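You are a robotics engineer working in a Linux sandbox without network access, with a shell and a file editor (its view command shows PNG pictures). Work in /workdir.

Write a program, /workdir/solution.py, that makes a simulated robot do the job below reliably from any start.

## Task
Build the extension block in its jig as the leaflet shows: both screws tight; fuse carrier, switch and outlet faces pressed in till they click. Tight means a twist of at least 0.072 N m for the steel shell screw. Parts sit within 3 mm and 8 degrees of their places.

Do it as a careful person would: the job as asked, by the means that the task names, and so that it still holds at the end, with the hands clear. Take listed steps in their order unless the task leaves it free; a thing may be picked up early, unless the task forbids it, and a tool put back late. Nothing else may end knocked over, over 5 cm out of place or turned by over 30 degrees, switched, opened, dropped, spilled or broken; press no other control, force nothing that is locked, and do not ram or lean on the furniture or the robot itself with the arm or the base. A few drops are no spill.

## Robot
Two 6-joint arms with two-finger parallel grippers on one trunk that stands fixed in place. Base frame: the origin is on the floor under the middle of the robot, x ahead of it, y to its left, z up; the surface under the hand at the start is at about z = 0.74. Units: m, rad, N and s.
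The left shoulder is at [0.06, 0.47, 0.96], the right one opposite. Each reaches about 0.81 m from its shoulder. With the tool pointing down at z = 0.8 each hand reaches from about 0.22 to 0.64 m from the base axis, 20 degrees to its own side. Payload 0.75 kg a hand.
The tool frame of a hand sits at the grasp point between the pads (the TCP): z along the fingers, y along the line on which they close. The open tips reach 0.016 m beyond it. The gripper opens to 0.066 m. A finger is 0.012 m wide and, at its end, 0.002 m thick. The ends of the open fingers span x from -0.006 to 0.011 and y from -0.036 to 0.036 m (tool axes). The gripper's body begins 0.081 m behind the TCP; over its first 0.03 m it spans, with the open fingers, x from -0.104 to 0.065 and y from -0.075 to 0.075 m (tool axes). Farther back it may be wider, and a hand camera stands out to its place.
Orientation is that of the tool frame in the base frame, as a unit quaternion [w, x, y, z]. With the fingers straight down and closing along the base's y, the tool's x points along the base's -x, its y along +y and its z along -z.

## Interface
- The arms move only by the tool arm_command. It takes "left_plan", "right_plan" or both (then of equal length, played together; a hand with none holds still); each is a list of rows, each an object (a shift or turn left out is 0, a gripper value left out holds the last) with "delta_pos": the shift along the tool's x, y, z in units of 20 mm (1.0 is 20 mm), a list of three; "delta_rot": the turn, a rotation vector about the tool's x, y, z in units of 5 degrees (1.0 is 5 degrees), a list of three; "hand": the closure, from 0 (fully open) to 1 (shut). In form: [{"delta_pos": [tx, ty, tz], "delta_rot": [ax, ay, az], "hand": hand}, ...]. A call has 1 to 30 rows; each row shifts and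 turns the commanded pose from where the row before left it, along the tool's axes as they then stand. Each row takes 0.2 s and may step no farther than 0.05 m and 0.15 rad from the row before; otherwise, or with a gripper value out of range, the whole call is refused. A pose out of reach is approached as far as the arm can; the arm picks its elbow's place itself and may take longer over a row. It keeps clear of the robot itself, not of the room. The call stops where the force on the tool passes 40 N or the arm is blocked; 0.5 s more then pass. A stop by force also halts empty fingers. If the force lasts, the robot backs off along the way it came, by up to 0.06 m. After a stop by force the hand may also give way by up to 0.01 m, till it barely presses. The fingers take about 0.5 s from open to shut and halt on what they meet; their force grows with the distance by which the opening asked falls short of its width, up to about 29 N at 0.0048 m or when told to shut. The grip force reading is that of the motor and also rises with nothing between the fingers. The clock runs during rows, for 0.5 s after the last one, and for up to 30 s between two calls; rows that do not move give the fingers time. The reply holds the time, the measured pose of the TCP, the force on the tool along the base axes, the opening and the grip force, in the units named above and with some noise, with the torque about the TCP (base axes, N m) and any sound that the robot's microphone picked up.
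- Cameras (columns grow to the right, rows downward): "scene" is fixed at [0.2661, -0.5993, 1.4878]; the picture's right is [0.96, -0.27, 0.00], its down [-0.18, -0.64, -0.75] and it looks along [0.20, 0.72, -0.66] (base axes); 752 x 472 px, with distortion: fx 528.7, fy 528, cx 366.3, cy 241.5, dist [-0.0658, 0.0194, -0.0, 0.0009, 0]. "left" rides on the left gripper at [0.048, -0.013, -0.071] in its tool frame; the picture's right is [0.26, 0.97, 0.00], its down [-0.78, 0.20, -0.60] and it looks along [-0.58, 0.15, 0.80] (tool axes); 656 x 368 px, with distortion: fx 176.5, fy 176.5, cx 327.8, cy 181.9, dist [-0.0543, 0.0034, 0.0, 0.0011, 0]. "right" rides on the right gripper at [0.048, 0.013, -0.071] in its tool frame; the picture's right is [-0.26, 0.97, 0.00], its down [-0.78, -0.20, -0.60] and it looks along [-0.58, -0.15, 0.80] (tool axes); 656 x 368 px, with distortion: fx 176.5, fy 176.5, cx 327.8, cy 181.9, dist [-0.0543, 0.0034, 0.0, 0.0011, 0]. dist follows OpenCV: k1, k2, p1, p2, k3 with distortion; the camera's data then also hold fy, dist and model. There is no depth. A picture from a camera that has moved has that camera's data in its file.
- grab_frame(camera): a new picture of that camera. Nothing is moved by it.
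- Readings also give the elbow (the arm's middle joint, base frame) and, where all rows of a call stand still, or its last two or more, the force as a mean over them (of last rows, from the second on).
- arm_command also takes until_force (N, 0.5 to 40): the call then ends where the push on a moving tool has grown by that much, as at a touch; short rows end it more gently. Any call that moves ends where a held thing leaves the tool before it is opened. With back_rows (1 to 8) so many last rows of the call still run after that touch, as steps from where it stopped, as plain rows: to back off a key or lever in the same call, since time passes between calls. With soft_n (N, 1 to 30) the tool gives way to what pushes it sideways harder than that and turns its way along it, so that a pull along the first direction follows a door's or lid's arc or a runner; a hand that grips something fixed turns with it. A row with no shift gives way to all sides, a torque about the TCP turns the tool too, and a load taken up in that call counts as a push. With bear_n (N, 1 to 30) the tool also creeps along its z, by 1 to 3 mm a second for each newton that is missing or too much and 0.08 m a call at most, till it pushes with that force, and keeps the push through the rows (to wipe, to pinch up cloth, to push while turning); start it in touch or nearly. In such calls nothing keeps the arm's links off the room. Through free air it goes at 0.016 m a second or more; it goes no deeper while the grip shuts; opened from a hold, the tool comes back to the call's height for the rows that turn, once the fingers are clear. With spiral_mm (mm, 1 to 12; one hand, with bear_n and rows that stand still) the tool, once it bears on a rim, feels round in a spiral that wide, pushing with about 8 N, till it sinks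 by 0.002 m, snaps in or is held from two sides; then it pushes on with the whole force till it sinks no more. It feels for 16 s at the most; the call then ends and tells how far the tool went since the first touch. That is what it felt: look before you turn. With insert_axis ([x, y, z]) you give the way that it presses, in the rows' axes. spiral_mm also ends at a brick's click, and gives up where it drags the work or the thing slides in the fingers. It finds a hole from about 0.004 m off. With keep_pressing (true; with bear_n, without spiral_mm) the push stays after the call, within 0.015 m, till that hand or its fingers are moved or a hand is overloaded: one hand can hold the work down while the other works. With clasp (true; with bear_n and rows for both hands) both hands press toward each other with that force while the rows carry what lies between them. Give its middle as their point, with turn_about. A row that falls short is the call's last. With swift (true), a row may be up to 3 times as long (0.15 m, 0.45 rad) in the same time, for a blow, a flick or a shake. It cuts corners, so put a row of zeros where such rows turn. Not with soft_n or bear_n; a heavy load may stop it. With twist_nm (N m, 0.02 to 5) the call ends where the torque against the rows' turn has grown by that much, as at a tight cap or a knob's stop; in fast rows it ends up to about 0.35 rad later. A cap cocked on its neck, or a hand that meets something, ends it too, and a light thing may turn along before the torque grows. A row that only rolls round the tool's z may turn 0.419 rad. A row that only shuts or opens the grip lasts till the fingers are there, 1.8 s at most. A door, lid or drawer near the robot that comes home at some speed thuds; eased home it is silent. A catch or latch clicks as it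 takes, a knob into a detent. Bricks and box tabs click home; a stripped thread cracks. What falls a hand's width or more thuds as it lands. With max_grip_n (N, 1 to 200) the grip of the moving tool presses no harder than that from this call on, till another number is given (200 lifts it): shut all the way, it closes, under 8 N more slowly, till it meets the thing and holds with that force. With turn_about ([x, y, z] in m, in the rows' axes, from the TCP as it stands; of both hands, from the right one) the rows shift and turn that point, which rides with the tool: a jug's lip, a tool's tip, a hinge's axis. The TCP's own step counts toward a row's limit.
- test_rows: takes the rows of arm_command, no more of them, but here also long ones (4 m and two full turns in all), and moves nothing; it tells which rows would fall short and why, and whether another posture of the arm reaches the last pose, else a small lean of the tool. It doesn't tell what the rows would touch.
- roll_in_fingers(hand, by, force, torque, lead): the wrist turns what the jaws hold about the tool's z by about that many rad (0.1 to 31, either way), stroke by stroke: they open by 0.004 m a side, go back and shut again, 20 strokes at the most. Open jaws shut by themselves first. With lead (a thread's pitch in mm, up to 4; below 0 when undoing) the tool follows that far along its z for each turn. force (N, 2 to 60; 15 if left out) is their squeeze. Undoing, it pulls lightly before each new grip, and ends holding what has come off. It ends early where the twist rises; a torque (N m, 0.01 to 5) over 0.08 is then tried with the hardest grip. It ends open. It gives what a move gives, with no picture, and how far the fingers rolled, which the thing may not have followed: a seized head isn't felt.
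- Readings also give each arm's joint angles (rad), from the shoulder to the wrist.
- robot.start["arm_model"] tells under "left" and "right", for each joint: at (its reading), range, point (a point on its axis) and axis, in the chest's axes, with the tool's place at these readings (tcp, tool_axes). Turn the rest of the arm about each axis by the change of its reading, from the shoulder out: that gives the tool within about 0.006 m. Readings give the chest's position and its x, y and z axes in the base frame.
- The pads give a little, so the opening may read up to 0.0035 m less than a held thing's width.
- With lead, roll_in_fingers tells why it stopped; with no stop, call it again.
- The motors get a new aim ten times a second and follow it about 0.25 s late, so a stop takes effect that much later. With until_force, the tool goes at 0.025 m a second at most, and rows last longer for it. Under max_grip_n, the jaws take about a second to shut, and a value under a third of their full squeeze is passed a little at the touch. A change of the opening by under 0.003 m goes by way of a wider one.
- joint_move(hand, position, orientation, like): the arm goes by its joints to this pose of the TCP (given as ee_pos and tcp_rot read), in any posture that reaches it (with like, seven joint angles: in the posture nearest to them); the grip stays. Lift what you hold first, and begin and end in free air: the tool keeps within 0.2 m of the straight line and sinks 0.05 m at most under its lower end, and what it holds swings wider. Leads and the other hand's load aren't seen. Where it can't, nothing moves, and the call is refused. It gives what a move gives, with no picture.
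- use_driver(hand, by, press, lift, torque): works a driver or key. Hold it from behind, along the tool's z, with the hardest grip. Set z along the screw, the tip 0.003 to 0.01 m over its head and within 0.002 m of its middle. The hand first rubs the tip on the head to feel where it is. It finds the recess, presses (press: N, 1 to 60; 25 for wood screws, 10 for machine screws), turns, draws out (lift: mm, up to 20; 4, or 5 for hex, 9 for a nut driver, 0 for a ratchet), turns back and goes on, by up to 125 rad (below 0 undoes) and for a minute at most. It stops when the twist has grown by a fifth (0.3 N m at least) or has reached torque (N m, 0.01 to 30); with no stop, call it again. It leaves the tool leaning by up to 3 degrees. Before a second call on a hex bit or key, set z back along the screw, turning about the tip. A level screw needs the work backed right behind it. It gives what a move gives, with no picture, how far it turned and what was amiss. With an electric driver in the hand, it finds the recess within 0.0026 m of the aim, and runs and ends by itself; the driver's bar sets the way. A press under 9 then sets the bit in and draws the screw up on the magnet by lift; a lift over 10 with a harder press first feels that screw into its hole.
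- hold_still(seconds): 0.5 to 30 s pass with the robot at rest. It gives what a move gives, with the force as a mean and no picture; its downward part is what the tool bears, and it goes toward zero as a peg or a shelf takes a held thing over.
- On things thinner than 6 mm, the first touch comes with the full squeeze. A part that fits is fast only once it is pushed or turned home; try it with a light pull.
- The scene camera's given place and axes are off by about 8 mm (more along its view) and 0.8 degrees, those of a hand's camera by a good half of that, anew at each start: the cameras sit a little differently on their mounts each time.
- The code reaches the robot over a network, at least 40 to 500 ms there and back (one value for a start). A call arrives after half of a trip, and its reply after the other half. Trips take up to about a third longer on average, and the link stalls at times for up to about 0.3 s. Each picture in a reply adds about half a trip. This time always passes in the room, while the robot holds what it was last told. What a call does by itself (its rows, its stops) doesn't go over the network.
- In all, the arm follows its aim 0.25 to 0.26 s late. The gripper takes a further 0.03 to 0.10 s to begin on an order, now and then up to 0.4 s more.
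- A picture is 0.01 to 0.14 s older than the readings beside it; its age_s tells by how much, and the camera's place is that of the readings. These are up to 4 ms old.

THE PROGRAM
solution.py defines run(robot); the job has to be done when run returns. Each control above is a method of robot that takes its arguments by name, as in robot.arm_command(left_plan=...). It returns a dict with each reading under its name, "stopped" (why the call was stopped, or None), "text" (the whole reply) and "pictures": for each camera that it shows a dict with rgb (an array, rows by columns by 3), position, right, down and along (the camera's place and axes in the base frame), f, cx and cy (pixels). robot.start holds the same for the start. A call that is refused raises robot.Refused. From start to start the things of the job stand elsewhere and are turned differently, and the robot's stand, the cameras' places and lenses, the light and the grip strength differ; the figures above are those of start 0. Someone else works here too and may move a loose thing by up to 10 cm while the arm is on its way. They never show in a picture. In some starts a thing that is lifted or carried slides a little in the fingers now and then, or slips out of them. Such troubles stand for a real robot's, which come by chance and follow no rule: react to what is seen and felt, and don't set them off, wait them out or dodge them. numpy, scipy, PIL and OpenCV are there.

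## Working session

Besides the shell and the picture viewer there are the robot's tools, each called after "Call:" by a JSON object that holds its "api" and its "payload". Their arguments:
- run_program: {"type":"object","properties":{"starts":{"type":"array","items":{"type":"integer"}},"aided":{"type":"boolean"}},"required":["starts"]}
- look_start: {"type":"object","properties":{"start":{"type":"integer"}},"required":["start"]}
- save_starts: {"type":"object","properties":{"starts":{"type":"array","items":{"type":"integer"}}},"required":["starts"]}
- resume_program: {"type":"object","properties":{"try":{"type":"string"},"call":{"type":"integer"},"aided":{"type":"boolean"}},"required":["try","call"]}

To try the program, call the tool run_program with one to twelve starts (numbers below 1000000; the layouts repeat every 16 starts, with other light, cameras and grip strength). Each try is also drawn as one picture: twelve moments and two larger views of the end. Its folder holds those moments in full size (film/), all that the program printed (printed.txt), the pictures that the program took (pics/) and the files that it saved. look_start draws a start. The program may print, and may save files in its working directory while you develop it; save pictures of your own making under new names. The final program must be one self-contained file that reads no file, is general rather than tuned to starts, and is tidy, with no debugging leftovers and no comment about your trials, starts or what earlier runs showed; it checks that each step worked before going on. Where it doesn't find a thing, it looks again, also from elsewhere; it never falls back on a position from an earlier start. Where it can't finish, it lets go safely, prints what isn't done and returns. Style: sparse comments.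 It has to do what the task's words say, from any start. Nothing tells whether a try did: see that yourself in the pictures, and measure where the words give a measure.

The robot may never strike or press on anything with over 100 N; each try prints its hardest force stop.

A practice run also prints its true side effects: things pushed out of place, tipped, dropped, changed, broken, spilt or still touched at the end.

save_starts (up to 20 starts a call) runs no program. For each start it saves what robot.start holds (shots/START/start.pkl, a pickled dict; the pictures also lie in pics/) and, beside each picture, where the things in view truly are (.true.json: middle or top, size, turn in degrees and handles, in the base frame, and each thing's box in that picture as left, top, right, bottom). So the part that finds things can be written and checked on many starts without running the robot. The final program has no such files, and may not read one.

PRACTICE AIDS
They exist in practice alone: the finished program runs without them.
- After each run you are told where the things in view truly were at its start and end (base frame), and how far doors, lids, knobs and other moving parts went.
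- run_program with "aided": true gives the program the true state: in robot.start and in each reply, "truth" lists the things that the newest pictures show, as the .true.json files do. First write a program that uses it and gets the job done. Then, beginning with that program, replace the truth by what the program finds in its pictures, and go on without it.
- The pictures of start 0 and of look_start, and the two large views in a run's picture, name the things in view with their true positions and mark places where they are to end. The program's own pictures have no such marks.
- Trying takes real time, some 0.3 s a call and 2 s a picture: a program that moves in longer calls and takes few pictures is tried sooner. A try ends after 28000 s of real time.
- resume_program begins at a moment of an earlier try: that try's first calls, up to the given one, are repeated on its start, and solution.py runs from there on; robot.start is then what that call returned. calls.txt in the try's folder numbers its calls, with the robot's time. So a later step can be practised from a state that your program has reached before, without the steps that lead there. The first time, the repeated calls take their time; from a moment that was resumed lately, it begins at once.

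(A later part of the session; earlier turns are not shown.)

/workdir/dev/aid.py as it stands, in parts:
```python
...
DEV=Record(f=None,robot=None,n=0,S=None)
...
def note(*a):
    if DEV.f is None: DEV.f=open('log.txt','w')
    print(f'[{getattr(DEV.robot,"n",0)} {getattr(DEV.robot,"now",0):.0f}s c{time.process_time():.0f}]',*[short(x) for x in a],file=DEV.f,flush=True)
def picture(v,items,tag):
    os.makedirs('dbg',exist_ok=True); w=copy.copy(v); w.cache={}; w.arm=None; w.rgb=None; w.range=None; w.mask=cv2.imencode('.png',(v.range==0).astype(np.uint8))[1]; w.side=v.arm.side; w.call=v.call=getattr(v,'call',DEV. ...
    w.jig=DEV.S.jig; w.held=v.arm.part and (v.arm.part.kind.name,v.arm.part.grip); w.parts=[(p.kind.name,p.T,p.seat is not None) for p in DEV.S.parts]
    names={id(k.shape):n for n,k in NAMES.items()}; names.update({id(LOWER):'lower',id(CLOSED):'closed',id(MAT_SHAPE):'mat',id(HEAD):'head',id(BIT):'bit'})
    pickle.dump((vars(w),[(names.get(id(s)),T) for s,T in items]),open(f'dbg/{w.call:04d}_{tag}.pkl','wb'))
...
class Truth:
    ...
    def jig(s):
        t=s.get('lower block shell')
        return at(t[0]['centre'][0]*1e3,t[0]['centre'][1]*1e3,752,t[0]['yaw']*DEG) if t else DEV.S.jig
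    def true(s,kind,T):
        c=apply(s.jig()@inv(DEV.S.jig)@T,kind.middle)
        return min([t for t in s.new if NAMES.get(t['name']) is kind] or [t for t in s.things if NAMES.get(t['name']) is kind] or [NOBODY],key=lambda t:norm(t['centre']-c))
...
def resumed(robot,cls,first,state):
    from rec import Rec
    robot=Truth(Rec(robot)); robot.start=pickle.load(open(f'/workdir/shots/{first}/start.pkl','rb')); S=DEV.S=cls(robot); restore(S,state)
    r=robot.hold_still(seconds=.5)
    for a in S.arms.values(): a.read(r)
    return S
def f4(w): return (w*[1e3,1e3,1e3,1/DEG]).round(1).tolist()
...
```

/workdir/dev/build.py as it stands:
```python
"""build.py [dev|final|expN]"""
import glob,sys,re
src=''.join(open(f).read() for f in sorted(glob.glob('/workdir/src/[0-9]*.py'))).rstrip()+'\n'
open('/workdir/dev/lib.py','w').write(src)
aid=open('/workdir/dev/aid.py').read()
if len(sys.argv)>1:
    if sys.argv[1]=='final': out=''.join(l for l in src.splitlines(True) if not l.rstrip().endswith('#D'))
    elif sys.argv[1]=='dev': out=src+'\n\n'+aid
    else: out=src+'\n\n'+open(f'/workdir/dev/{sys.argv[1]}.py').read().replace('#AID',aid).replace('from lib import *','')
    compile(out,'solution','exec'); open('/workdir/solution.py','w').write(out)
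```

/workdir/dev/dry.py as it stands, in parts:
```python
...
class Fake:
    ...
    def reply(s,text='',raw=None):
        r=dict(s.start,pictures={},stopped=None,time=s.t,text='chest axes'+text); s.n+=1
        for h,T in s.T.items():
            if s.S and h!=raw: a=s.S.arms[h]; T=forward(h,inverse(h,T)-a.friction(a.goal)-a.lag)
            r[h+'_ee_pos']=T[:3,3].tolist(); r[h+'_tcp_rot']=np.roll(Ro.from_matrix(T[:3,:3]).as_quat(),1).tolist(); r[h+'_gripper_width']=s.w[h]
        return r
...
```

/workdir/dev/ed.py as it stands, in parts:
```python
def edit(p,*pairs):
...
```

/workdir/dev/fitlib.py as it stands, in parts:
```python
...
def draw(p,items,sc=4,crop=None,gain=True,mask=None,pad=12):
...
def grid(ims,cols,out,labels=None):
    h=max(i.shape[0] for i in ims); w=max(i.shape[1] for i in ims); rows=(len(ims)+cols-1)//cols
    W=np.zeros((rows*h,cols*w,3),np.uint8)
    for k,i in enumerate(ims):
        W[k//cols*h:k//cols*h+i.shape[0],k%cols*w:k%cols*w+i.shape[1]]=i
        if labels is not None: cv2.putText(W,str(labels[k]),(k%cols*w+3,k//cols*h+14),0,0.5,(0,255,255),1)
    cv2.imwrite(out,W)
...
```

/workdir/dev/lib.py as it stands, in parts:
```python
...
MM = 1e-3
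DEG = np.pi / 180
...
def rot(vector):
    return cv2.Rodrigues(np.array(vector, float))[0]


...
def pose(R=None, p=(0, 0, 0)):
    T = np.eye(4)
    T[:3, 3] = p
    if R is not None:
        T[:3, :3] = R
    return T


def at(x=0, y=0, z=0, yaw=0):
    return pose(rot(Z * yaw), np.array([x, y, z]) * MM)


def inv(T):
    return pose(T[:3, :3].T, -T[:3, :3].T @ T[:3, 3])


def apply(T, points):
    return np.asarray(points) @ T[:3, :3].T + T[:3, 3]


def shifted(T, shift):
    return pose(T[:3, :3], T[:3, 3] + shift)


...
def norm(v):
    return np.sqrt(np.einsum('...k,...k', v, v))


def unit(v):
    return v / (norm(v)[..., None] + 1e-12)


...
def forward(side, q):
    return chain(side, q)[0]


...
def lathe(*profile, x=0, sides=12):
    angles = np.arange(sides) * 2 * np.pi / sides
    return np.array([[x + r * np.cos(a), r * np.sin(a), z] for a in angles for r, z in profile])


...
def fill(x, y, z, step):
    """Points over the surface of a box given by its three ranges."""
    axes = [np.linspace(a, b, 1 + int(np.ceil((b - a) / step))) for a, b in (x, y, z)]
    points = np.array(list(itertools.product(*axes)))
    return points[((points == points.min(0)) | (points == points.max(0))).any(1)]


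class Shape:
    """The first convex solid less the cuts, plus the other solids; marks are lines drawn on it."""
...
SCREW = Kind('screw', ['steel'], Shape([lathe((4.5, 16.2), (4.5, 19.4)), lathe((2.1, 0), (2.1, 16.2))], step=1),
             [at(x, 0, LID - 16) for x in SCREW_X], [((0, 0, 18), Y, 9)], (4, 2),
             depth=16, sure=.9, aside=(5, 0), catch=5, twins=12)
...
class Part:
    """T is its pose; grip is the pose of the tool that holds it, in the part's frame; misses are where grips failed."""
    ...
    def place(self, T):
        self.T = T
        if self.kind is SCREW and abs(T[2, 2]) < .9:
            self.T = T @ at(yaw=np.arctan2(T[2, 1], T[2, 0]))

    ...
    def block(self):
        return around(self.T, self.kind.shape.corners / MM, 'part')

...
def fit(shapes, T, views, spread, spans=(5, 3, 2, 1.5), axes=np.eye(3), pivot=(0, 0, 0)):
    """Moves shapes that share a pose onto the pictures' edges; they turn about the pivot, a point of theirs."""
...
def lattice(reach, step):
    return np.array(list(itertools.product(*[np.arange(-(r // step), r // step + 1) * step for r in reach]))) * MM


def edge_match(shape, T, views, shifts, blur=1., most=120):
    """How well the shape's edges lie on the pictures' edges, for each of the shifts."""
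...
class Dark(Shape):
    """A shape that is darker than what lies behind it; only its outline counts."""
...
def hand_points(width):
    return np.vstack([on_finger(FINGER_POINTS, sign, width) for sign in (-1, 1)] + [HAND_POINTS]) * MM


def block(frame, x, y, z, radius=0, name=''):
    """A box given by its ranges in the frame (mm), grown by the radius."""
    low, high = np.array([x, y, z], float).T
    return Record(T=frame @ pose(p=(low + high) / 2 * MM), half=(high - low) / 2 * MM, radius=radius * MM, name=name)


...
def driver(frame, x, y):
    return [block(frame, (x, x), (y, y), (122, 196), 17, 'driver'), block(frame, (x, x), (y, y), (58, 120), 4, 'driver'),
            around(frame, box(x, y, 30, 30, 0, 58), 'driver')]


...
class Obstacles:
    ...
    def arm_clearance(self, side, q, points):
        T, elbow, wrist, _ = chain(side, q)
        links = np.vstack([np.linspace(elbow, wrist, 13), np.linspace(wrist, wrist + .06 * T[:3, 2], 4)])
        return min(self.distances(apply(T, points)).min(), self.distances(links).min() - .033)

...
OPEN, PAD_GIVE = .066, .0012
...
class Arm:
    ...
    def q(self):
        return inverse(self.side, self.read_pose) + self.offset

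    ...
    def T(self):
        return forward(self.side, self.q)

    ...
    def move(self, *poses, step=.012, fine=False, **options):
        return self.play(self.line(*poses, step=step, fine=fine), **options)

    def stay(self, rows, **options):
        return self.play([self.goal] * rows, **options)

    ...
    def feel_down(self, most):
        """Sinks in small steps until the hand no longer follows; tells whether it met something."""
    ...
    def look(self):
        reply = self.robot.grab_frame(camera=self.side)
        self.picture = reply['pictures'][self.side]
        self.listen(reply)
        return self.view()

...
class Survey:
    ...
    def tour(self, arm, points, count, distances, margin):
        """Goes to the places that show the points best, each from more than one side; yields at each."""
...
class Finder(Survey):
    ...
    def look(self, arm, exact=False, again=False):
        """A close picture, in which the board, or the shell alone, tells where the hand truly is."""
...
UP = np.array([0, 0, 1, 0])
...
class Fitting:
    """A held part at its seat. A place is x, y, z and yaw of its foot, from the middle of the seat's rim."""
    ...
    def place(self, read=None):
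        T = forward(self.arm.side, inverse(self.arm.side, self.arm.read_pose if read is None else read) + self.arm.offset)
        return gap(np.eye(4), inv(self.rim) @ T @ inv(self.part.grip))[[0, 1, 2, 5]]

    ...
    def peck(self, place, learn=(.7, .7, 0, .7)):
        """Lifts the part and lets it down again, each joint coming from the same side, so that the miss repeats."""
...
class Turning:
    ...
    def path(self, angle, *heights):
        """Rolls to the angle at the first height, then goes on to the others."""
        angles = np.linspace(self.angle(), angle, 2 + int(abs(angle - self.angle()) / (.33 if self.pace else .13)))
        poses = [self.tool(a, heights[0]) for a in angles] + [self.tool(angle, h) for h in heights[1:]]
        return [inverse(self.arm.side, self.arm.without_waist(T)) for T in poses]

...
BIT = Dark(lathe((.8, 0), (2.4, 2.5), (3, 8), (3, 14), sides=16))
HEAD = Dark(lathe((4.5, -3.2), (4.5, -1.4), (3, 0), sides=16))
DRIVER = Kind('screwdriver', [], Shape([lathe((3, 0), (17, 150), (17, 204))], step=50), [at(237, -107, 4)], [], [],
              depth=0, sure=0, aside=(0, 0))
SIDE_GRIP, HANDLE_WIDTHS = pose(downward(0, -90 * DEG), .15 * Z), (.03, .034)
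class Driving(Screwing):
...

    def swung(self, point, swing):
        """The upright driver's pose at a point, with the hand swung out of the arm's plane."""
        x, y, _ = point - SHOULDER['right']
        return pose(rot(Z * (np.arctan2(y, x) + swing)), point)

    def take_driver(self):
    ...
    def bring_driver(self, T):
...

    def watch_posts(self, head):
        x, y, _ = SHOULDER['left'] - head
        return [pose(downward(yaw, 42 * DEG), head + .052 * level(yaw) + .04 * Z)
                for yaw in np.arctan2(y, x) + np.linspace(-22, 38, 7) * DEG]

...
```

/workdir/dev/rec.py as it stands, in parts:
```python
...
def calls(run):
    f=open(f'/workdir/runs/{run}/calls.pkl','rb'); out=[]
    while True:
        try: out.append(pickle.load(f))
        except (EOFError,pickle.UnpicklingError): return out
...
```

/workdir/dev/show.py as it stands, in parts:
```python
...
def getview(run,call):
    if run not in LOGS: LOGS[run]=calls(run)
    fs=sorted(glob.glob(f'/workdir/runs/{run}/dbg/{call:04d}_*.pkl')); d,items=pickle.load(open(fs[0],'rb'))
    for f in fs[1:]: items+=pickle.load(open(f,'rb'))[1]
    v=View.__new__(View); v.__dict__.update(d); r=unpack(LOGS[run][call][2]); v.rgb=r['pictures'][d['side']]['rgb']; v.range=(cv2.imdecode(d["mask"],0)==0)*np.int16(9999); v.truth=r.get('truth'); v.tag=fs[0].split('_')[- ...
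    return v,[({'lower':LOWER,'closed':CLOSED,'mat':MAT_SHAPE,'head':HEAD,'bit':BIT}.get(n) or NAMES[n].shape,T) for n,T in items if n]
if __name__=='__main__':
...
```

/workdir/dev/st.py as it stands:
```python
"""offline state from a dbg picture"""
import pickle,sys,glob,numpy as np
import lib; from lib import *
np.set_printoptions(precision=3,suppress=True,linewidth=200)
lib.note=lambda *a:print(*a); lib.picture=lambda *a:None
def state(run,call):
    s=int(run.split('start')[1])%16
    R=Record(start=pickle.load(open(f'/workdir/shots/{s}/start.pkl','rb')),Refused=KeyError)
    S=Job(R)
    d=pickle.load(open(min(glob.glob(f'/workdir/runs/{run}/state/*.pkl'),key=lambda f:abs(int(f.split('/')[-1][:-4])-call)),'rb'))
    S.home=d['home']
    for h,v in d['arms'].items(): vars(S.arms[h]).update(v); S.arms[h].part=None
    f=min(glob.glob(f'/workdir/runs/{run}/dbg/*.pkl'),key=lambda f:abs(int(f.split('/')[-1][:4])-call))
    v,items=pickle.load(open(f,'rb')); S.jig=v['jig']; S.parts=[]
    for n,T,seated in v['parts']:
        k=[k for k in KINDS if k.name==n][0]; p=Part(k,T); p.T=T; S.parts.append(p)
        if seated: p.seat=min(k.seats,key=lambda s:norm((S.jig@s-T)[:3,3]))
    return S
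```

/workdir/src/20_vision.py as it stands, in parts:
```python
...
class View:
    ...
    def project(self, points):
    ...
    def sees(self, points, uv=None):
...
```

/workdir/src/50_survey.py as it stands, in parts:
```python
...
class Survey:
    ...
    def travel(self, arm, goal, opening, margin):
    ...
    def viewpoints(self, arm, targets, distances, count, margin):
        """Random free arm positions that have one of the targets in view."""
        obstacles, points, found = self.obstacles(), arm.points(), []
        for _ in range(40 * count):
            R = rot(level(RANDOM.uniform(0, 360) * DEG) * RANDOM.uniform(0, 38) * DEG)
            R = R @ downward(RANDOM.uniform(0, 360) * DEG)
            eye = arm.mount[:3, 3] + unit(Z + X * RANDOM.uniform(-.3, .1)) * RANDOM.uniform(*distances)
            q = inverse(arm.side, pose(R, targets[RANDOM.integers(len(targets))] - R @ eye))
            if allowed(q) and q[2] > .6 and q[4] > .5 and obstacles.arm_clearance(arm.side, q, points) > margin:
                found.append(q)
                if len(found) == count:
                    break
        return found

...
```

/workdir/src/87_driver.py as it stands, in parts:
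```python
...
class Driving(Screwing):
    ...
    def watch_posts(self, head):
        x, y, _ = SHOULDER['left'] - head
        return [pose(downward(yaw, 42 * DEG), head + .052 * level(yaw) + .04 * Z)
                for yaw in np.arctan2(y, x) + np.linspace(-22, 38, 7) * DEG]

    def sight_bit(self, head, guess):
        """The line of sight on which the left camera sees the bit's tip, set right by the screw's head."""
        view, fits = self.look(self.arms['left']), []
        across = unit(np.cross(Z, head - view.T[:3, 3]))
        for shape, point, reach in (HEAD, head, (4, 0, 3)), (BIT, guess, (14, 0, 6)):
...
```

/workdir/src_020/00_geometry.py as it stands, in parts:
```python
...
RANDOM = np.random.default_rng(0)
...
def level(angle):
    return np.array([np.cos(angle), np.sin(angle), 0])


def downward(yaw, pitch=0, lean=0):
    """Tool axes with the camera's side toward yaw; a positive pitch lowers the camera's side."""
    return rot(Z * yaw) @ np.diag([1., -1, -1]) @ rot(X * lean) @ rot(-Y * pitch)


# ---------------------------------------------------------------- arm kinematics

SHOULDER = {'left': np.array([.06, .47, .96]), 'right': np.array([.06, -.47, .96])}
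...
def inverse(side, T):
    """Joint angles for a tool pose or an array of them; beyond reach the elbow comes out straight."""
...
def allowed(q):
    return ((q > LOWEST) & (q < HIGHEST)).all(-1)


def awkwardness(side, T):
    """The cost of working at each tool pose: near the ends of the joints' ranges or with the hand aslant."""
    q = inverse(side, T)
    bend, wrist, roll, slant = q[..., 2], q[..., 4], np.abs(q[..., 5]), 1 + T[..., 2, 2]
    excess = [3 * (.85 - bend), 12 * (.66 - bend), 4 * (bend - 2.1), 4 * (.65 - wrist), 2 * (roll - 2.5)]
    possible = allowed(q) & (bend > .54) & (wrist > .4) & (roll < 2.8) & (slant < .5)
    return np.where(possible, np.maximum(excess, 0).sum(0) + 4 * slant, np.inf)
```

```bash
cd /workdir; cut -c1-170 runs/024_start23/log.txt | grep -v ' look ' | sed 's/true z.*//'
```

```text
[9 1384s c1] driver 30.2 [ 0.4 -0.   0.7 -4.  -6.7 -0.1]
[19 1404s c1]   bit [(0.81, array([-0.3, -0.1,  0.3])), (0.7, array([ 0.4, -2. ,  7.1]))]
[21 1408s c1]   bit [(0.79, array([-0.2, -0.3, -0.4])), (0.43, array([-0.7, -3.4,  6. ]))]
[21 1408s c1]  tip [ 2.4 -5.7  4.9] local [-151.     0.9   -4.1] miss 0.06
[23 1412s c1]    peck [0.0, 0.0, 7.0, 0.0] -> [0.2, -0.9, 6.8, -0.0] miss [0.1, -0.7, -0.1, 0.0] 764.73 
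[24 1415s c1]    peck [0.0, 0.0, 5.0, 0.0] -> [0.2, -0.1, 4.7, 0.3] miss [0.3, -0.8, -0.2, 0.0] 764.71 
[25 1418s c1]    peck [0.0, 0.0, 4.0, 0.0] -> [-0.0, 0.1, 3.4, 0.4] miss [0.3, -0.7, -0.5, 0.0] 764.64 
[27 1420s c1]   bit [(0.8, array([-0.1, -0.1,  0.1])), (0.51, array([-1.2, -1.1,  3.3]))]
[29 1421s c2]   bit [(0.8, array([0., 0., 0.])), (0.31, array([-0.7, -0.6,  4. ]))]
[29 1421s c2]  tip [-17.   16.   16.2] local [-138.7  -13.5   14.6] miss 0.32
[30 1425s c2]    peck [0.0, 0.0, -5.0, 0.0] -> [0.5, 1.0, -4.4, 0.9] miss [0.4, -0.4, -0.5, 0.0] 766.52 
[30 1425s c2] p [0.5, 1.0, -4.4, 0.9] yaw 137.0 [-7.6, -7.5, 3.0] [0.08, 0.14, 0.0] 30.2
[31 1428s c2]    peck [0.0, 0.0, -5.0, 0.0] -> [0.8, 1.2, -6.1, 0.9] miss [0.6, -0.0, -0.5, 0.0] 767.32 
[31 1428s c2] p [0.8, 1.2, -6.1, 0.9] yaw 137.0 [-9.3, -9.8, 3.2] [-0.29, 0.0, -0.11] 30.2
[32 1431s c2]    peck [2.0, 0.0, -5.0, 0.0] -> [2.1, 1.2, -1.9, 1.6] miss [0.7, 0.3, -0.5, 0.0] 765.38 
[32 1431s c2] p [2.1, 1.2, -1.9, 1.6] yaw 137.0 [-5.6, -5.5, 3.6] [-0.27, 0.11, -0.1] 30.1
[33 1434s c2]    peck [-2.0, 0.0, -5.0, 0.0] -> [-2.1, 1.3, -4.3, -0.2] miss [0.7, 0.7, -0.5, 0.0] 766.55 
[33 1434s c2] p [-2.1, 1.3, -4.3, -0.2] yaw 137.0 [-8.2, -8.2, 2.4] [-0.17, 0.02, -0.14] 30.1
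[34 1436s c2]    peck [0.0, 2.0, -5.0, 0.0] -> [0.3, 1.7, -2.7, 1.2] miss [0.7, 0.6, -0.5, 0.0] 765.82 
[34 1436s c2] p [0.3, 1.7, -2.7, 1.2] yaw 137.0 [-6.3, -6.1, 2.9] [-0.18, 0.07, -0.09] 30.1
[35 1439s c2]    peck [0.0, -2.0, -5.0, 0.0] -> [1.4, 1.0, -1.7, 0.3] miss [1.2, 1.5, -0.5, 0.0] 767.56 
[35 1439s c2] p [1.4, 1.0, -1.7, 0.3] yaw 137.0 [-5.4, -5.5, 3.7] [-0.18, 0.19, -0.1] 30.1
[36 1442s c2]    peck [1.0, 0.0, -5.0, 0.0] -> [0.8, 1.2, -3.5, 0.8] miss [1.1, 1.9, -0.5, 0.0] 767.55 
[36 1442s c2] p [0.8, 1.2, -3.5, 0.8] yaw 137.0 [-5.2, -4.8, 2.4] [-0.24, 0.13, -0.13] 30.1
[37 1445s c2]    peck [-1.0, 0.0, -5.0, 0.0] -> [-1.1, 1.0, -5.0, 0.1] miss [1.1, 2.2, -0.5, 0.0] 767.54 
[37 1445s c2] p [-1.1, 1.0, -5.0, 0.1] yaw 137.0 [-9.6, -9.7, 4.6] [-0.2, 0.05, -0.12] 30.1
[38 1448s c2]    peck [0.0, 1.0, -5.0, 0.0] -> [-0.3, 1.1, -2.9, 0.5] miss [1.0, 2.2, -0.5, 0.0] 766.56 
[38 1448s c2] p [-0.3, 1.1, -2.9, 0.5] yaw 137.0 [-7.8, -8.2, 3.5] [-0.09, 0.14, 0.01] 30.1
[39 1451s c2]    peck [0.0, -1.0, -5.0, 0.0] -> [0.1, 0.8, -4.6, 0.2] miss [1.1, 2.7, -0.5, 0.0] 767.35 
[39 1451s c2] p [0.1, 0.8, -4.6, 0.2] yaw 137.0 [-8.7, -8.1, 3.2] [-0.18, 0.16, -0.12] 30.1
[40 1454s c2]    peck [0.0, 0.0, 4.0, 0.0] -> [-1.8, -1.2, 4.7, -0.2] miss [-0.3, 1.8, -0.2, 0.0] 764.99 
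[42 1455s c2]   bit [(0.72, array([0.1, 0.1, 0.1])), (0.3, array([-1.4, -4.6,  9.4]))]
[44 1457s c2]   bit [(0.77, array([-0. , -0. ,  0.3])), (0.31, array([-1.9, -5.1,  9.5]))]
[44 1457s c2]  tip [  9.  -15.6   2.3] local [-143.2   -8.2    0.1] miss 0.03
[45 1461s c2]    peck [0.0, 0.0, 2.0, 0.0] -> [-0.0, -0.9, 3.5, -0.1] miss [-0.3, 1.2, 0.4, 0.0] 764.79 
[46 1463s c2]    peck [0.0, 0.0, -4.0, 0.0] -> [2.7, -0.2, 3.2, 0.4] miss [-0.3, 1.2, 0.4, 0.0] 764.54 
[46 1463s c2] down [2.7, -0.2, 3.2, 0.4] yaw 137.0 [-9.4, -8.6, 6.8] [-0.27, 0.18, -0.06] 30.1
[47 1463s c2]   bit [(0.72, array([ 0. ,  0. , -0.1])), (0.4, array([1. , 1.2, 3.2]))]
[48 1466s c2] pressed [3.4, -0.7, 3.2, 0.4] yaw 137.0 [-6.9, -6.4, 9.4] [0.01, 0.18, -0.09] 30.1
[49 1466s c2]   bit [(0.76, array([ 0.1,  0.1, -0.2])), (0.41, array([1.1, 1.2, 3.3]))]
[50 1467s c2] turn 3 [4.7, -1.0, 3.3, -2.1] yaw 137.0 [8.4, 9.7, -0.4] [0.17, -0.03, 0.14] 30.3
[51 1468s c2] turn 6 [4.1, -1.4, 3.4, -4.9] yaw 137.0 [8.7, 8.3, -0.7] [0.15, 0.0, 0.12] 30.3
[52 1469s c2] turn 9 [3.4, -1.7, 3.9, -7.9] yaw 137.0 [7.7, 8.2, -0.4] [0.16, 0.02, 0.2] 30.3
[53 1470s c2] turn 12 [3.9, -2.4, 3.9, -11.0] yaw 137.0 [7.5, 8.0, -0.5] [0.19, -0.06, 0.16] 30.3
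[54 1472s c2] turn 15 [2.8, -2.5, 3.8, -14.4] yaw 137.0 [8.6, 7.6, 0.1] [0.2, -0.02, 0.14] 30.3
[55 1473s c2] turn 18 [2.7, -2.9, 4.2, -17.4] yaw 137.0 [7.6, 8.0, 0.2] [0.12, -0.05, 0.13] 30.3
[56 1474s c2] turn 21 [1.8, -3.0, 4.1, -20.2] yaw 137.0 [7.7, 7.7, -0.2] [0.18, -0.08, 0.14] 30.3
[57 1476s c2] turn 24 [2.3, -3.7, 4.4, -23.4] yaw 137.0 [6.6, 7.3, -0.3] [0.06, -0.01, 0.13] 30.3
[58 1477s c2] turn 27 [1.6, -3.6, 4.4, -26.2] yaw 137.0 [7.0, 7.9, -0.5] [0.22, -0.1, 0.09] 30.3
[59 1478s c2] turn 30 [2.2, -4.6, 4.3, -29.6] yaw 137.0 [6.1, 7.2, -0.4] [0.08, -0.04, 0.1] 30.3
[60 1479s c2] turn 33 [2.5, -4.9, 4.5, -32.6] yaw 137.0 [7.0, 7.1, -0.4] [0.18, -0.09, 0.12] 30.3
[61 1479s c2]   bit [(0.66, array([ 0.,  0., -0.])), (0.58, array([-0.9, -1.1, -0.6]))]
```

```bash
cd /workdir/dev; cat > z3.py <<'E'
from show import *
run=sys.argv[1]; ims=[]; lab=[]
for f in sorted(glob.glob(f'/workdir/runs/{run}/dbg/*_bit.pkl'))[int(sys.argv[2]) if len(sys.argv)>2 else 0:][:12]:
    c=int(f.split('/')[-1][:4]); v,items=getview(run,c); items=[i for i in items if i[0] in (HEAD,BIT)]
    p=v.project(items[0][1][:3,3]+.008*Z).astype(int)
    ims.append(draw(v,items,size=300,crop=[p[0]-35,p[1]-35,p[0]+35,p[1]+35])); lab.append(c); print(c,(v.T[:3,3]-items[0][1][:3,3])*1e3,p)
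grid(ims,4,labels=lab)
E
python3 z3.py 024_start23; python3 - <<'E'
import sys; sys.path.insert(0,'/workdir/dev')
from rec import *
L=calls('024_start23')
for c in 20,28: print(len(L[c][1]['left_plan']),L[c][2]['text'][:600])
E
```

```text
19 [-48.848 112.198  58.96 ] [312 146]
21 [-94.46   80.069  56.521] [321 154]
27 [-84.595  88.117  69.407] [317 132]
29 [-85.512  86.07   69.878] [315 131]
42 [-86.602  83.917  65.53 ] [320 135]
44 [-90.363  80.524  65.108] [321 139]
47 [-90.233  79.742  65.616] [322 138]
49 [-90.375  79.453  65.697] [322 138]
61 [-90.256  78.692  65.392] [323 138]
18 time: 1407.6
left_ee_pos: [0.3611, 0.1257, 0.8176]
left_tcp_rot: [0.308, 0.39, 0.856, -0.143]
left_ft_force: [4.6, -4.2, -5.0]
left_torque: [0.06, -0.01, -0.09]
left_gripper_width: 0.0658
left_grip_force: 0.0
left_joint angles: [0.846, 0.36, 0.0, 2.185, 3.032, 0.096, -3.037]
left_elbow: [0.164, 0.3536, 1.2216]
left hand out of reach, approached as far as the arm can: row 8 (row 8: joint 4, 6 at its end (1 is at the shoulder); short by 0.007 m and 0.052 rad)
right_ee_pos: [0.3967, 0.1064, 0.9301]
right_tcp_rot: [-0.528, 0.471, 0.555, 0.437]
right_ft_force: [-4.8, -5.9, 1.8]
right_torque: [-0.12
30 time: 1421.2
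left_ee_pos: [0.3693, 0.1291, 0.8316]
left_tcp_rot: [0.322, 0.398, 0.848, -0.14]
left_ft_force: [0.7, 0.7, -0.9]
left_torque: [-0.05, 0.01, 0.04]
left_gripper_width: 0.0658
left_grip_force: 0.1
left_joint angles: [0.827, 0.328, 0.0, 2.187, 2.993, 0.091, -3.039]
left_elbow: [0.1647, 0.357, 1.2268]
left hand out of reach, approached as far as the arm can: row 1 (row 1: joint 6 at its end (1 is at the shoulder); short by 0.01 m and 0.035 rad)
right_ee_pos: [0.395, 0.1063, 0.9279]
right_tcp_rot: [-0.539, 0.464, 0.548, 0.441]
right_ft_force: [-6.6, -8.0, 2.6]
right_torque: [-0.18, -0.0
```

View /workdir/v/a.png

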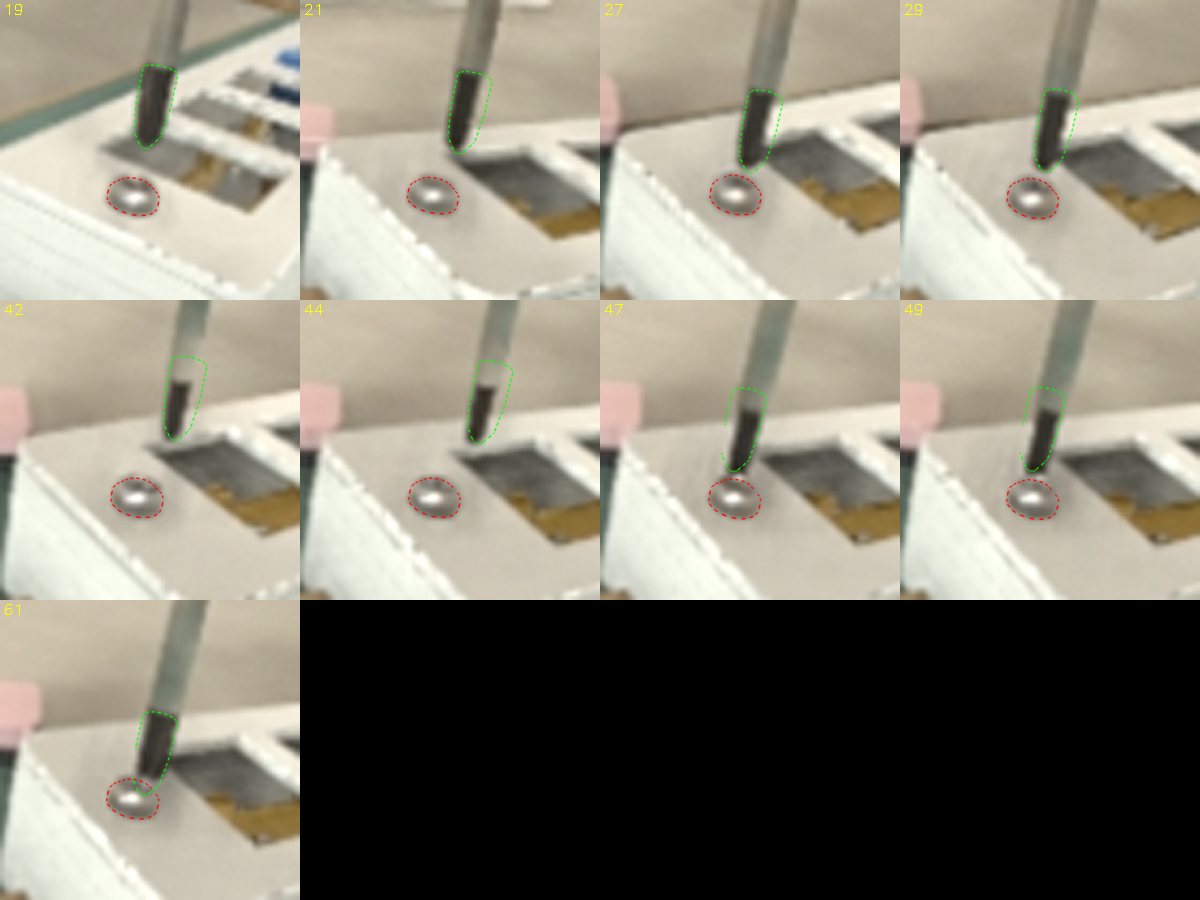

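```bash
cd /workdir/dev; PYTHONPATH=. python3 - <<'E'
from ed import edit
edit('87_driver.py',("HEAD = Dark(","SHAFT = Shape([lathe((3, 13), (3, 60), sides=16)])\nHEAD = Dark("),
("    def swung(self",'''    def holds_driver(self):
        part = self.arms['right'].part
        return part is not None and part.kind is DRIVER

    def obstacles(self, without=None, sunk=0):
        obstacles, arm = super().obstacles(without, sunk), self.arms['right']
        if not self.holds_driver():
            return obstacles
        return Obstacles(obstacles.blocks + driver(arm.T @ inv(arm.part.grip), 0, 0)[:2]
                         + [block(arm.T, (-28, 28), (-40, 40), (-84, 0)), block(arm.T, (-104, 60), (-70, 70), (-230, -76))])

    def park(self, but=None, margin=.02):
        super().park(self.arms['right'] if self.holds_driver() else but, margin)

    def go(self, arm, goal, opening=None, margin=.02):
        (self.travel if self.holds_driver() else super().go)(arm, goal, opening, margin)

    def swung(self'''),
(("    def watch_posts",None),'''    def watch(self, head):
        """A picture from the left hand, set right by the screw's head."""
        view, T = self.look(self.arms['left']), pose(p=head)
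        shifts = lattice((4, 4, 0), .5)
        T = shifted(T, shifts[np.argmax(edge_match(HEAD, T, [view], shifts, .9) - (norm(shifts) / .015) ** 2)])
        found = fit([HEAD], T, [view], (1, 1, .1, .01, .01, .01), (2, 1.5))
        view.T = shifted(view.T, head - found.T[:3, 3])
        note('  watch', found.score, ((found.T[:3, 3] - head) * 1e3).round(1), 'from', ((view.T[:3, 3] - head) * 1e3).round())  #D
        return view

    def find_bit(self, head):
        """Looks at the tip from several sides and takes note of how the driver sits in the hand."""
        arm = self.arms['right']
        points = head + lattice((8, 8, 0), 8) + Z * np.linspace(0, .04, 9)[:, None]
        views = [self.watch(head) for _ in self.tour(self.arms['left'], points, 3, (.1, .15), .02)]
        T = arm.T @ inv(arm.part.grip)
        for reach in (12, 12, 5), (3, 3, 2):
            shifts = lattice(reach, reach[0] / 10)
            match = sum(edge_match(shape, T, views, shifts, 1.) for shape in (BIT, SHAFT)) - (norm(shifts) / .06) ** 2
            found = fit([BIT, SHAFT], shifted(T, shifts[match.argmax()]), views, (1, 1, 1, .5, .5, .01), (2, 1.5))
            tip = apply(inv(arm.T), found.T[:3, 3])
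            T = arm.T @ pose(rot(np.cross(X, -unit(tip))) @ SIDE_GRIP[:3, :3].T, tip)
        note(' tip', found.score, ((T[:3, 3] - head) * 1e3).round(1), 'local', (tip * 1e3).round(1))  #D
        [picture(view, [(HEAD, pose(p=head)), (BIT, found.T), (SHAFT, found.T)], 'bit') for view in views]  #D
        arm.part.grip = inv(T) @ arm.T


'''))
E
sed -i "s/id(BIT):'bit'/id(BIT):'bit',id(SHAFT):'shaft'/" aid.py; sed -i "s/'bit':BIT}/'bit':BIT,'shaft':SHAFT}/" show.py; sed -i 's/(HEAD,BIT)/(HEAD,BIT,SHAFT)/' z3.py
cat > exp32.py <<'E'
from lib import *
#AID
def run(robot):
    S=resumed(robot,Driving,7,'/workdir/runs/021_start23/state/610.pkl'); robot=DEV.robot
    R,L=S.arms['right'],S.arms['left']
    screw=[p for p in S.parts if p.seat is SCREW.seats[0]][0]
    head=apply(S.jig@screw.seat,.0192*Z)
    S.take_driver()
    T=S.swung(head,40*DEG); S.bring_driver(T)
    S.find_bit(head)
    F=Fitting(R,T)
    def say(tag): note(tag,f4(F.place()),'yaw',robot.true(SCREW,screw.T)['yaw'],R.reply['right_ft_force'],R.reply['right_torque'],R.width*1e3)
    def see(): U=R.T@inv(R.part.grip); picture(S.watch(head),[(HEAD,pose(p=head)),(BIT,U),(SHAFT,U)],'bit')
    for h in .007,.005,.004: F.peck(UP*h,learn=(.75,.75,.4,0))
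    for x,y in (0,0),(0,0),(2,0),(-2,0),(0,2),(0,-2),(1,0),(-1,0),(0,1),(0,-1):
        F.peck(np.array([x,y,1,0])*MM,learn=(.6,.6,0,0)); R.feel_down(.005); say('p')
    F.peck(UP*.008,learn=(.75,.75,.4,0)); S.find_bit(head); F.peck(UP*.002,learn=(.75,.75,.4,0))
    F.peck(-UP*.004,learn=0); say('down'); see()
    R.stay(3,force=-4*Z); say('pressed'); see()
    start=R.T@inv(R.part.grip)
    for a in np.arange(3,34,3):
        R.move(shifted(start,-.002*Z)@at(yaw=-a*DEG)@R.part.grip,force=-4*Z); say(f'turn {a}')
    see(); picture(R.look(),[],'own')
E
python3 build.py exp32; cat > k41.py <<'E'
from st import *
S=state('024_start23',19); S.__class__=Driving
R,L=S.arms['right'],S.arms['left']; L.masks={}; L.width=OPEN; L.opening=OPEN; L.view()
for dy in .05,-.05:
  J=S.jig; S.jig=shifted(J,dy*Y)
  for seat in SCREW.seats:
    head=apply(S.jig@seat,.0192*Z); R.part=Part(DRIVER,np.eye(4)); R.part.grip=SIDE_GRIP; R.offset=np.zeros(6)
    R.read_pose=shifted(S.swung(head,40*DEG),.01*Z)@SIDE_GRIP
    points = head + lattice((8, 8, 0), 8) + Z * np.linspace(0, .04, 9)[:, None]
    def go(arm,q,o,m): d=(forward('left',q)@L.mount)[:3,3]-head; print('   ',round(norm(d)*1e3),'az',round(np.arctan2(d[1],d[0])/DEG),'el',round(np.arcsin(unit(d)[2])/DEG),q.round(1))
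    S.go=go
    for k in range(2): print(dy,seat[0,3]); list(S.tour(L,points,3,(.1,.15),.02))
  S.jig=J
E
time python3 k41.py
```

```text
Traceback (most recent call last):
  File "/workdir/dev/k41.py", line 2, in <module>
    S=state('024_start23',19); S.__class__=Driving
  File "/workdir/dev/st.py", line 10, in state
    d=pickle.load(open(min(glob.glob(f'/workdir/runs/{run}/state/*.pkl'),key=lambda f:abs(int(f.split('/')[-1][:-4])-call)),'rb'))
                       ~~~^^^^^^^^^^^^^^^^^^^^^^^^^^^^^^^^^^^^^^^^^^^^^^^^^^^^^^^^^^^^^^^^^^^^^^^^^^^^^^^^^^^^^^^^^^^^^^^^^
ValueError: min() iterable argument is empty

real	0m1.078s
user	0m1.091s
sys	0m0.090s
```

```bash
cd /workdir/dev; sed -i "s/state('024_start23',19)/state('021_start23',610)/" k41.py; time python3 k41.py
```

```text
0.05 -0.1
    163 az 178 el 64 [-1.1  0.3  2.   0.9  0.8  1.4]
    114 az 83 el 63 [-0.4  0.6  1.8 -0.8  0.9 -1. ]
    138 az 38 el 57 [-0.4  0.8  1.3 -0.5  1.5 -1.6]
0.05 -0.1
    111 az 86 el 62 [-0.4  0.6  1.7 -0.7  1.  -0.5]
    141 az 20 el 54 [-0.4  1.1  0.7 -0.4  1.8 -1.2]
    123 az 104 el 65 [-0.5  0.4  2.  -0.8  0.6 -1.6]
0.05 0.079
    156 az 167 el 57 [-1.2  0.7  1.4  0.8  0.9  2.1]
    125 az 68 el 62 [-0.7  0.9  1.  -0.7  1.2 -1.5]
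    144 az 137 el 67 [-0.9  0.6  1.5  0.1  0.5 -2.3]
0.05 0.079
    162 az 164 el 64 [-1.2  0.6  1.4  0.6  0.9  2.5]
    128 az 115 el 65 [-0.9  0.6  1.6 -0.5  0.5 -2.1]
    122 az 54 el 60 [-0.7  0.9  1.1 -0.7  1.2 -2.4]
-0.05 -0.1
    134 az 171 el 51 [-1.1  0.5  1.9  1.   0.6  2.9]
    127 az 37 el 62 [-0.6  1.1  0.6 -0.5  1.6 -0.6]
    146 az 106 el 66 [-0.7  0.5  1.7 -0.5  0.7 -1.3]
-0.05 -0.1
    130 az -159 el 51 [-1.2  0.7  1.4  0.7  1.1  2.2]
    159 az 155 el 66 [-1.   0.4  1.9  0.6  0.5  2.7]
    128 az 87 el 61 [-0.6  0.6  1.6 -0.7  0.7 -1. ]
-0.05 0.079
    142 az 153 el 59 [-1.2  0.9  1.1  0.5  0.8  2.8]
    127 az 117 el 65 [-1.   0.8  1.1 -0.3  0.5 -2.4]
    147 az 68 el 61 [-0.9  1.   0.7 -0.6  1.2 -2.8]
-0.05 0.079
    129 az 158 el 54 [-1.2  1.   0.9  0.5  1.   2.6]
    140 az 81 el 61 [-0.8  1.   0.9 -0.6  1.  -1.9]
    129 az 131 el 65 [-1.   0.8  1.2 -0.1  0.5 -2.6]
real	0m7.411s
user	0m7.608s
sys	0m0.071s
```

```bash
cd /workdir/dev; PYTHONPATH=. python3 - <<'E'
from ed import edit
edit('87_driver.py',(("    def park(self","    def swung"),""),
("    def watch(self",'''    def watch_post(self, head, bearing):
        """The nearest free place from which the left camera has a low view of the screw and the tip above it."""
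        arm, obstacles = self.arms['left'], self.obstacles()
        view, points = arm.view(), head + fill((-12, 12), (-12, 12), (-4, 36), 50) * MM
        for distance in np.linspace(.09, .18, 1500):
            R = random_attitude()
            eye = head + distance * unit(level(bearing + RANDOM.normal() * .08) + Z * RANDOM.uniform(.55, .85))
            T = pose(R, eye - R @ arm.mount[:3, 3])
            q, view.T = inverse(arm.side, T), T @ arm.mount
            if (unit(head - eye) @ view.T[:3, 2] > .65 and comfortable(q) and view.sees(points).all()
                    and obstacles.arm_clearance(arm.side, q, hand_points(OPEN)) > .02):
                return q

    def watch(self'''),
(("        points = head + lattice((8","        T = arm.T @ inv(arm.part.grip)\n        for reach"),'''        x, y, _ = SHOULDER['left'] - head
        views = []
        for bearing in np.arctan2(y, x) + np.array([-45, 5, 55]) * DEG:
            q = self.watch_post(head, bearing)
            if q is not None:
                self.travel(self.arms['left'], q, OPEN, .017)
                views.append(self.watch(head))
'''))
edit('50_survey.py',(("            R = rot(level(RANDOM.uniform(0, 360)","            eye = arm.mount"),"            R = random_attitude()\n"),("allowed(q) and q[2] > .6 and q[4] > .5 and","comfortable(q) and"))
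edit('00_geometry.py',("# ---------------------------------------------------------------- arm kinematics",'''def random_attitude():
    way, yaw = RANDOM.uniform(0, 360, 2) * DEG
    return rot(level(way) * RANDOM.uniform(0, 38) * DEG) @ downward(yaw)


# ---------------------------------------------------------------- arm kinematics'''),("def awkwardness",'''def comfortable(q):
    return allowed(q) and q[2] > .6 and q[4] > .5


def awkwardness'''))
E
python3 build.py exp32; sed -i 's/list(S.tour.*/x,y,_=SHOULDER["left"]-head; [go(L,q,0,0) if q is not None else print(None) for b in (-45,5,55) for q in [S.watch_post(head,np.arctan2(y,x)+b*DEG)]]/' k41.py; time python3 k41.py
```

```text
0.05 -0.1
    130 az 84 el 35 [-0.4  0.4  1.9 -0.6  0.9 -2.9]
    135 az 146 el 33 [-0.9  0.4  2.   0.2  0.7  1.1]
    145 az -172 el 30 [-1.   0.4  2.   0.8  0.6 -2.2]
0.05 -0.1
    139 az 97 el 36 [-0.5  0.4  2.  -0.4  0.8  2.5]
    130 az 138 el 34 [-0.9  0.4  2.   0.1  0.6  1.4]
    161 az -165 el 32 [-1.1  0.4  2.   0.7  0.7 -2.1]
0.05 0.079
    148 az 81 el 40 [-0.7  0.7  1.4 -0.7  0.7  1.8]
    146 az 125 el 33 [-1.1  0.6  1.5  0.1  0.8  1.5]
    131 az -176 el 31 [-1.3  0.8  1.3  0.7  1.1 -2.9]
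0.05 0.079
    152 az 83 el 38 [-0.7  0.8  1.1 -0.4  1.4  2.3]
    156 az 132 el 40 [-0.8  0.7  1.4 -0.6  0.9 -0.2]
    155 az 172 el 31 [-1.2  0.7  1.3  0.1  0.7  0.2]
-0.05 -0.1
    143 az 84 el 35 [-0.7  0.6  1.6 -0.3  1.   2.5]
    142 az 135 el 36 [-1.1  0.5  1.8  0.6  0.6  0.9]
    134 az -176 el 37 [-1.1  0.5  1.7  0.4  0.6 -2.9]
-0.05 -0.1
    123 az 86 el 39 [-0.7  0.6  1.6 -0.4  1.   2.7]
    130 az 132 el 34 [-0.9  0.5  1.8 -0.2  0.6  1.5]
    155 az -178 el 37 [-1.2  0.7  1.3  0.6  1.1 -0.1]
-0.05 0.079
    151 az 80 el 32 [-0.8  1.   0.9 -0.4  0.8  0.1]
    130 az 121 el 39 [-1.1  0.8  1.1  0.   0.6  1.5]
    155 az 176 el 39 [-1.2  1.   0.8  0.4  1.2 -2.6]
-0.05 0.079
    156 az 75 el 33 [-0.8  1.1  0.7 -0.5  1.1  1.5]
    132 az 116 el 40 [-1.1  0.9  1.   0.1  0.9  1.8]
    151 az 171 el 31 [-1.2  1.   0.9  0.5  1.  -1.7]
real	0m4.297s
user	0m4.538s
sys	0m0.047s
```

Call:
{"api": "resume_program", "payload": {"try": "021_start23", "call": 610, "aided": true}}

```text
start 23: the program ran to its end; ended at 1560 s after 99 calls; force stops 0; side effects: block driver is still touched; picture: runs/025_start23/film.png
truly, at the start (base frame, m): grey cord sleeve middle [0.616, -0.078, 0.762], turned -133.0 degrees; upper block shell middle [0.396, -0.011, 0.759], turned -124.0 degrees; brass contact strip middle [0.59, 0.2, 0.761], turned -90.0 degrees; brass contact strip middle [0.55, 0.2, 0.761], turned -90.0 degrees; blue fuse carrier middle [0.484, -0.251, 0.767], turned -168.0 degrees; black mains switch middle [0.413, -0.149, 0.768], turned -116.0 degrees; steel shell screw middle [0.354, -0.221, 0.75], turned 153.0 degrees; steel shell screw middle [0.474, -0.167, 0.762], turned -99.0 degrees; pink outlet face middle [0.469, 0.232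, 0.758], turned 57.0 degrees; pink outlet face middle [0.636, 0.272, 0.752], turned -74.0 degrees; pink outlet face middle [0.618, 0.089, 0.758], turned -119.0 degrees; cross screwdriver middle [0.444, -0.242, 0.858], turned 92.0 degrees; extension block work board middle [0.505, -0.005, 0.775], turned -90.0 degrees; cross screwdriver middle [0.574, -0.339, 0.858], turned 92.0 degrees; lower block shell middle [0.55, -0.005, 0.765], turned -90.0 degrees; white socket module middle [0.45, -0.37, 0.765], turned -90.0 degrees
truly, at the end (base frame, m): grey cord sleeve middle [0.415, -0.111, 0.765], turned -90.0 degrees; upper block shell middle [0.414, -0.004, 0.775], turned -90.0 degrees; brass contact strip middle [0.405, 0.034, 0.764], turned 90.0 degrees; brass contact strip middle [0.423, 0.033, 0.764], turned 91.0 degrees; blue fuse carrier middle [0.414, -0.033, 0.77], turned 90.0 degrees; black mains switch middle [0.415, -0.061, 0.771], turned -89.0 degrees; steel shell screw middle [0.415, -0.084, 0.781], turned 18.0 degrees; steel shell screw middle [0.413, 0.095, 0.776], turned 138.0 degrees; pink outlet face middle [0.348, 0.231, 0.758], turned 57.0 degrees; pink outlet face middle [0.299, 0.158, 0.758], turned 91.0 degrees; pink outlet face middle [0.492, 0.088, 0.757], turned -118.0 degrees; cross screwdriver middle [0.418, 0.1, 0.886], turned 69.0 degrees; extension block work board middle [0.37, -0.005, 0.775], turned -89.0 degrees; lower block shell middle [0.414, -0.005, 0.765], turned -89.0 degrees; panda eye middle [0.478, 0.355, 0.761], turned -90.0 degrees; pink panda nose middle [0.478, 0.41, 0.761], turned -90.0 degrees
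```

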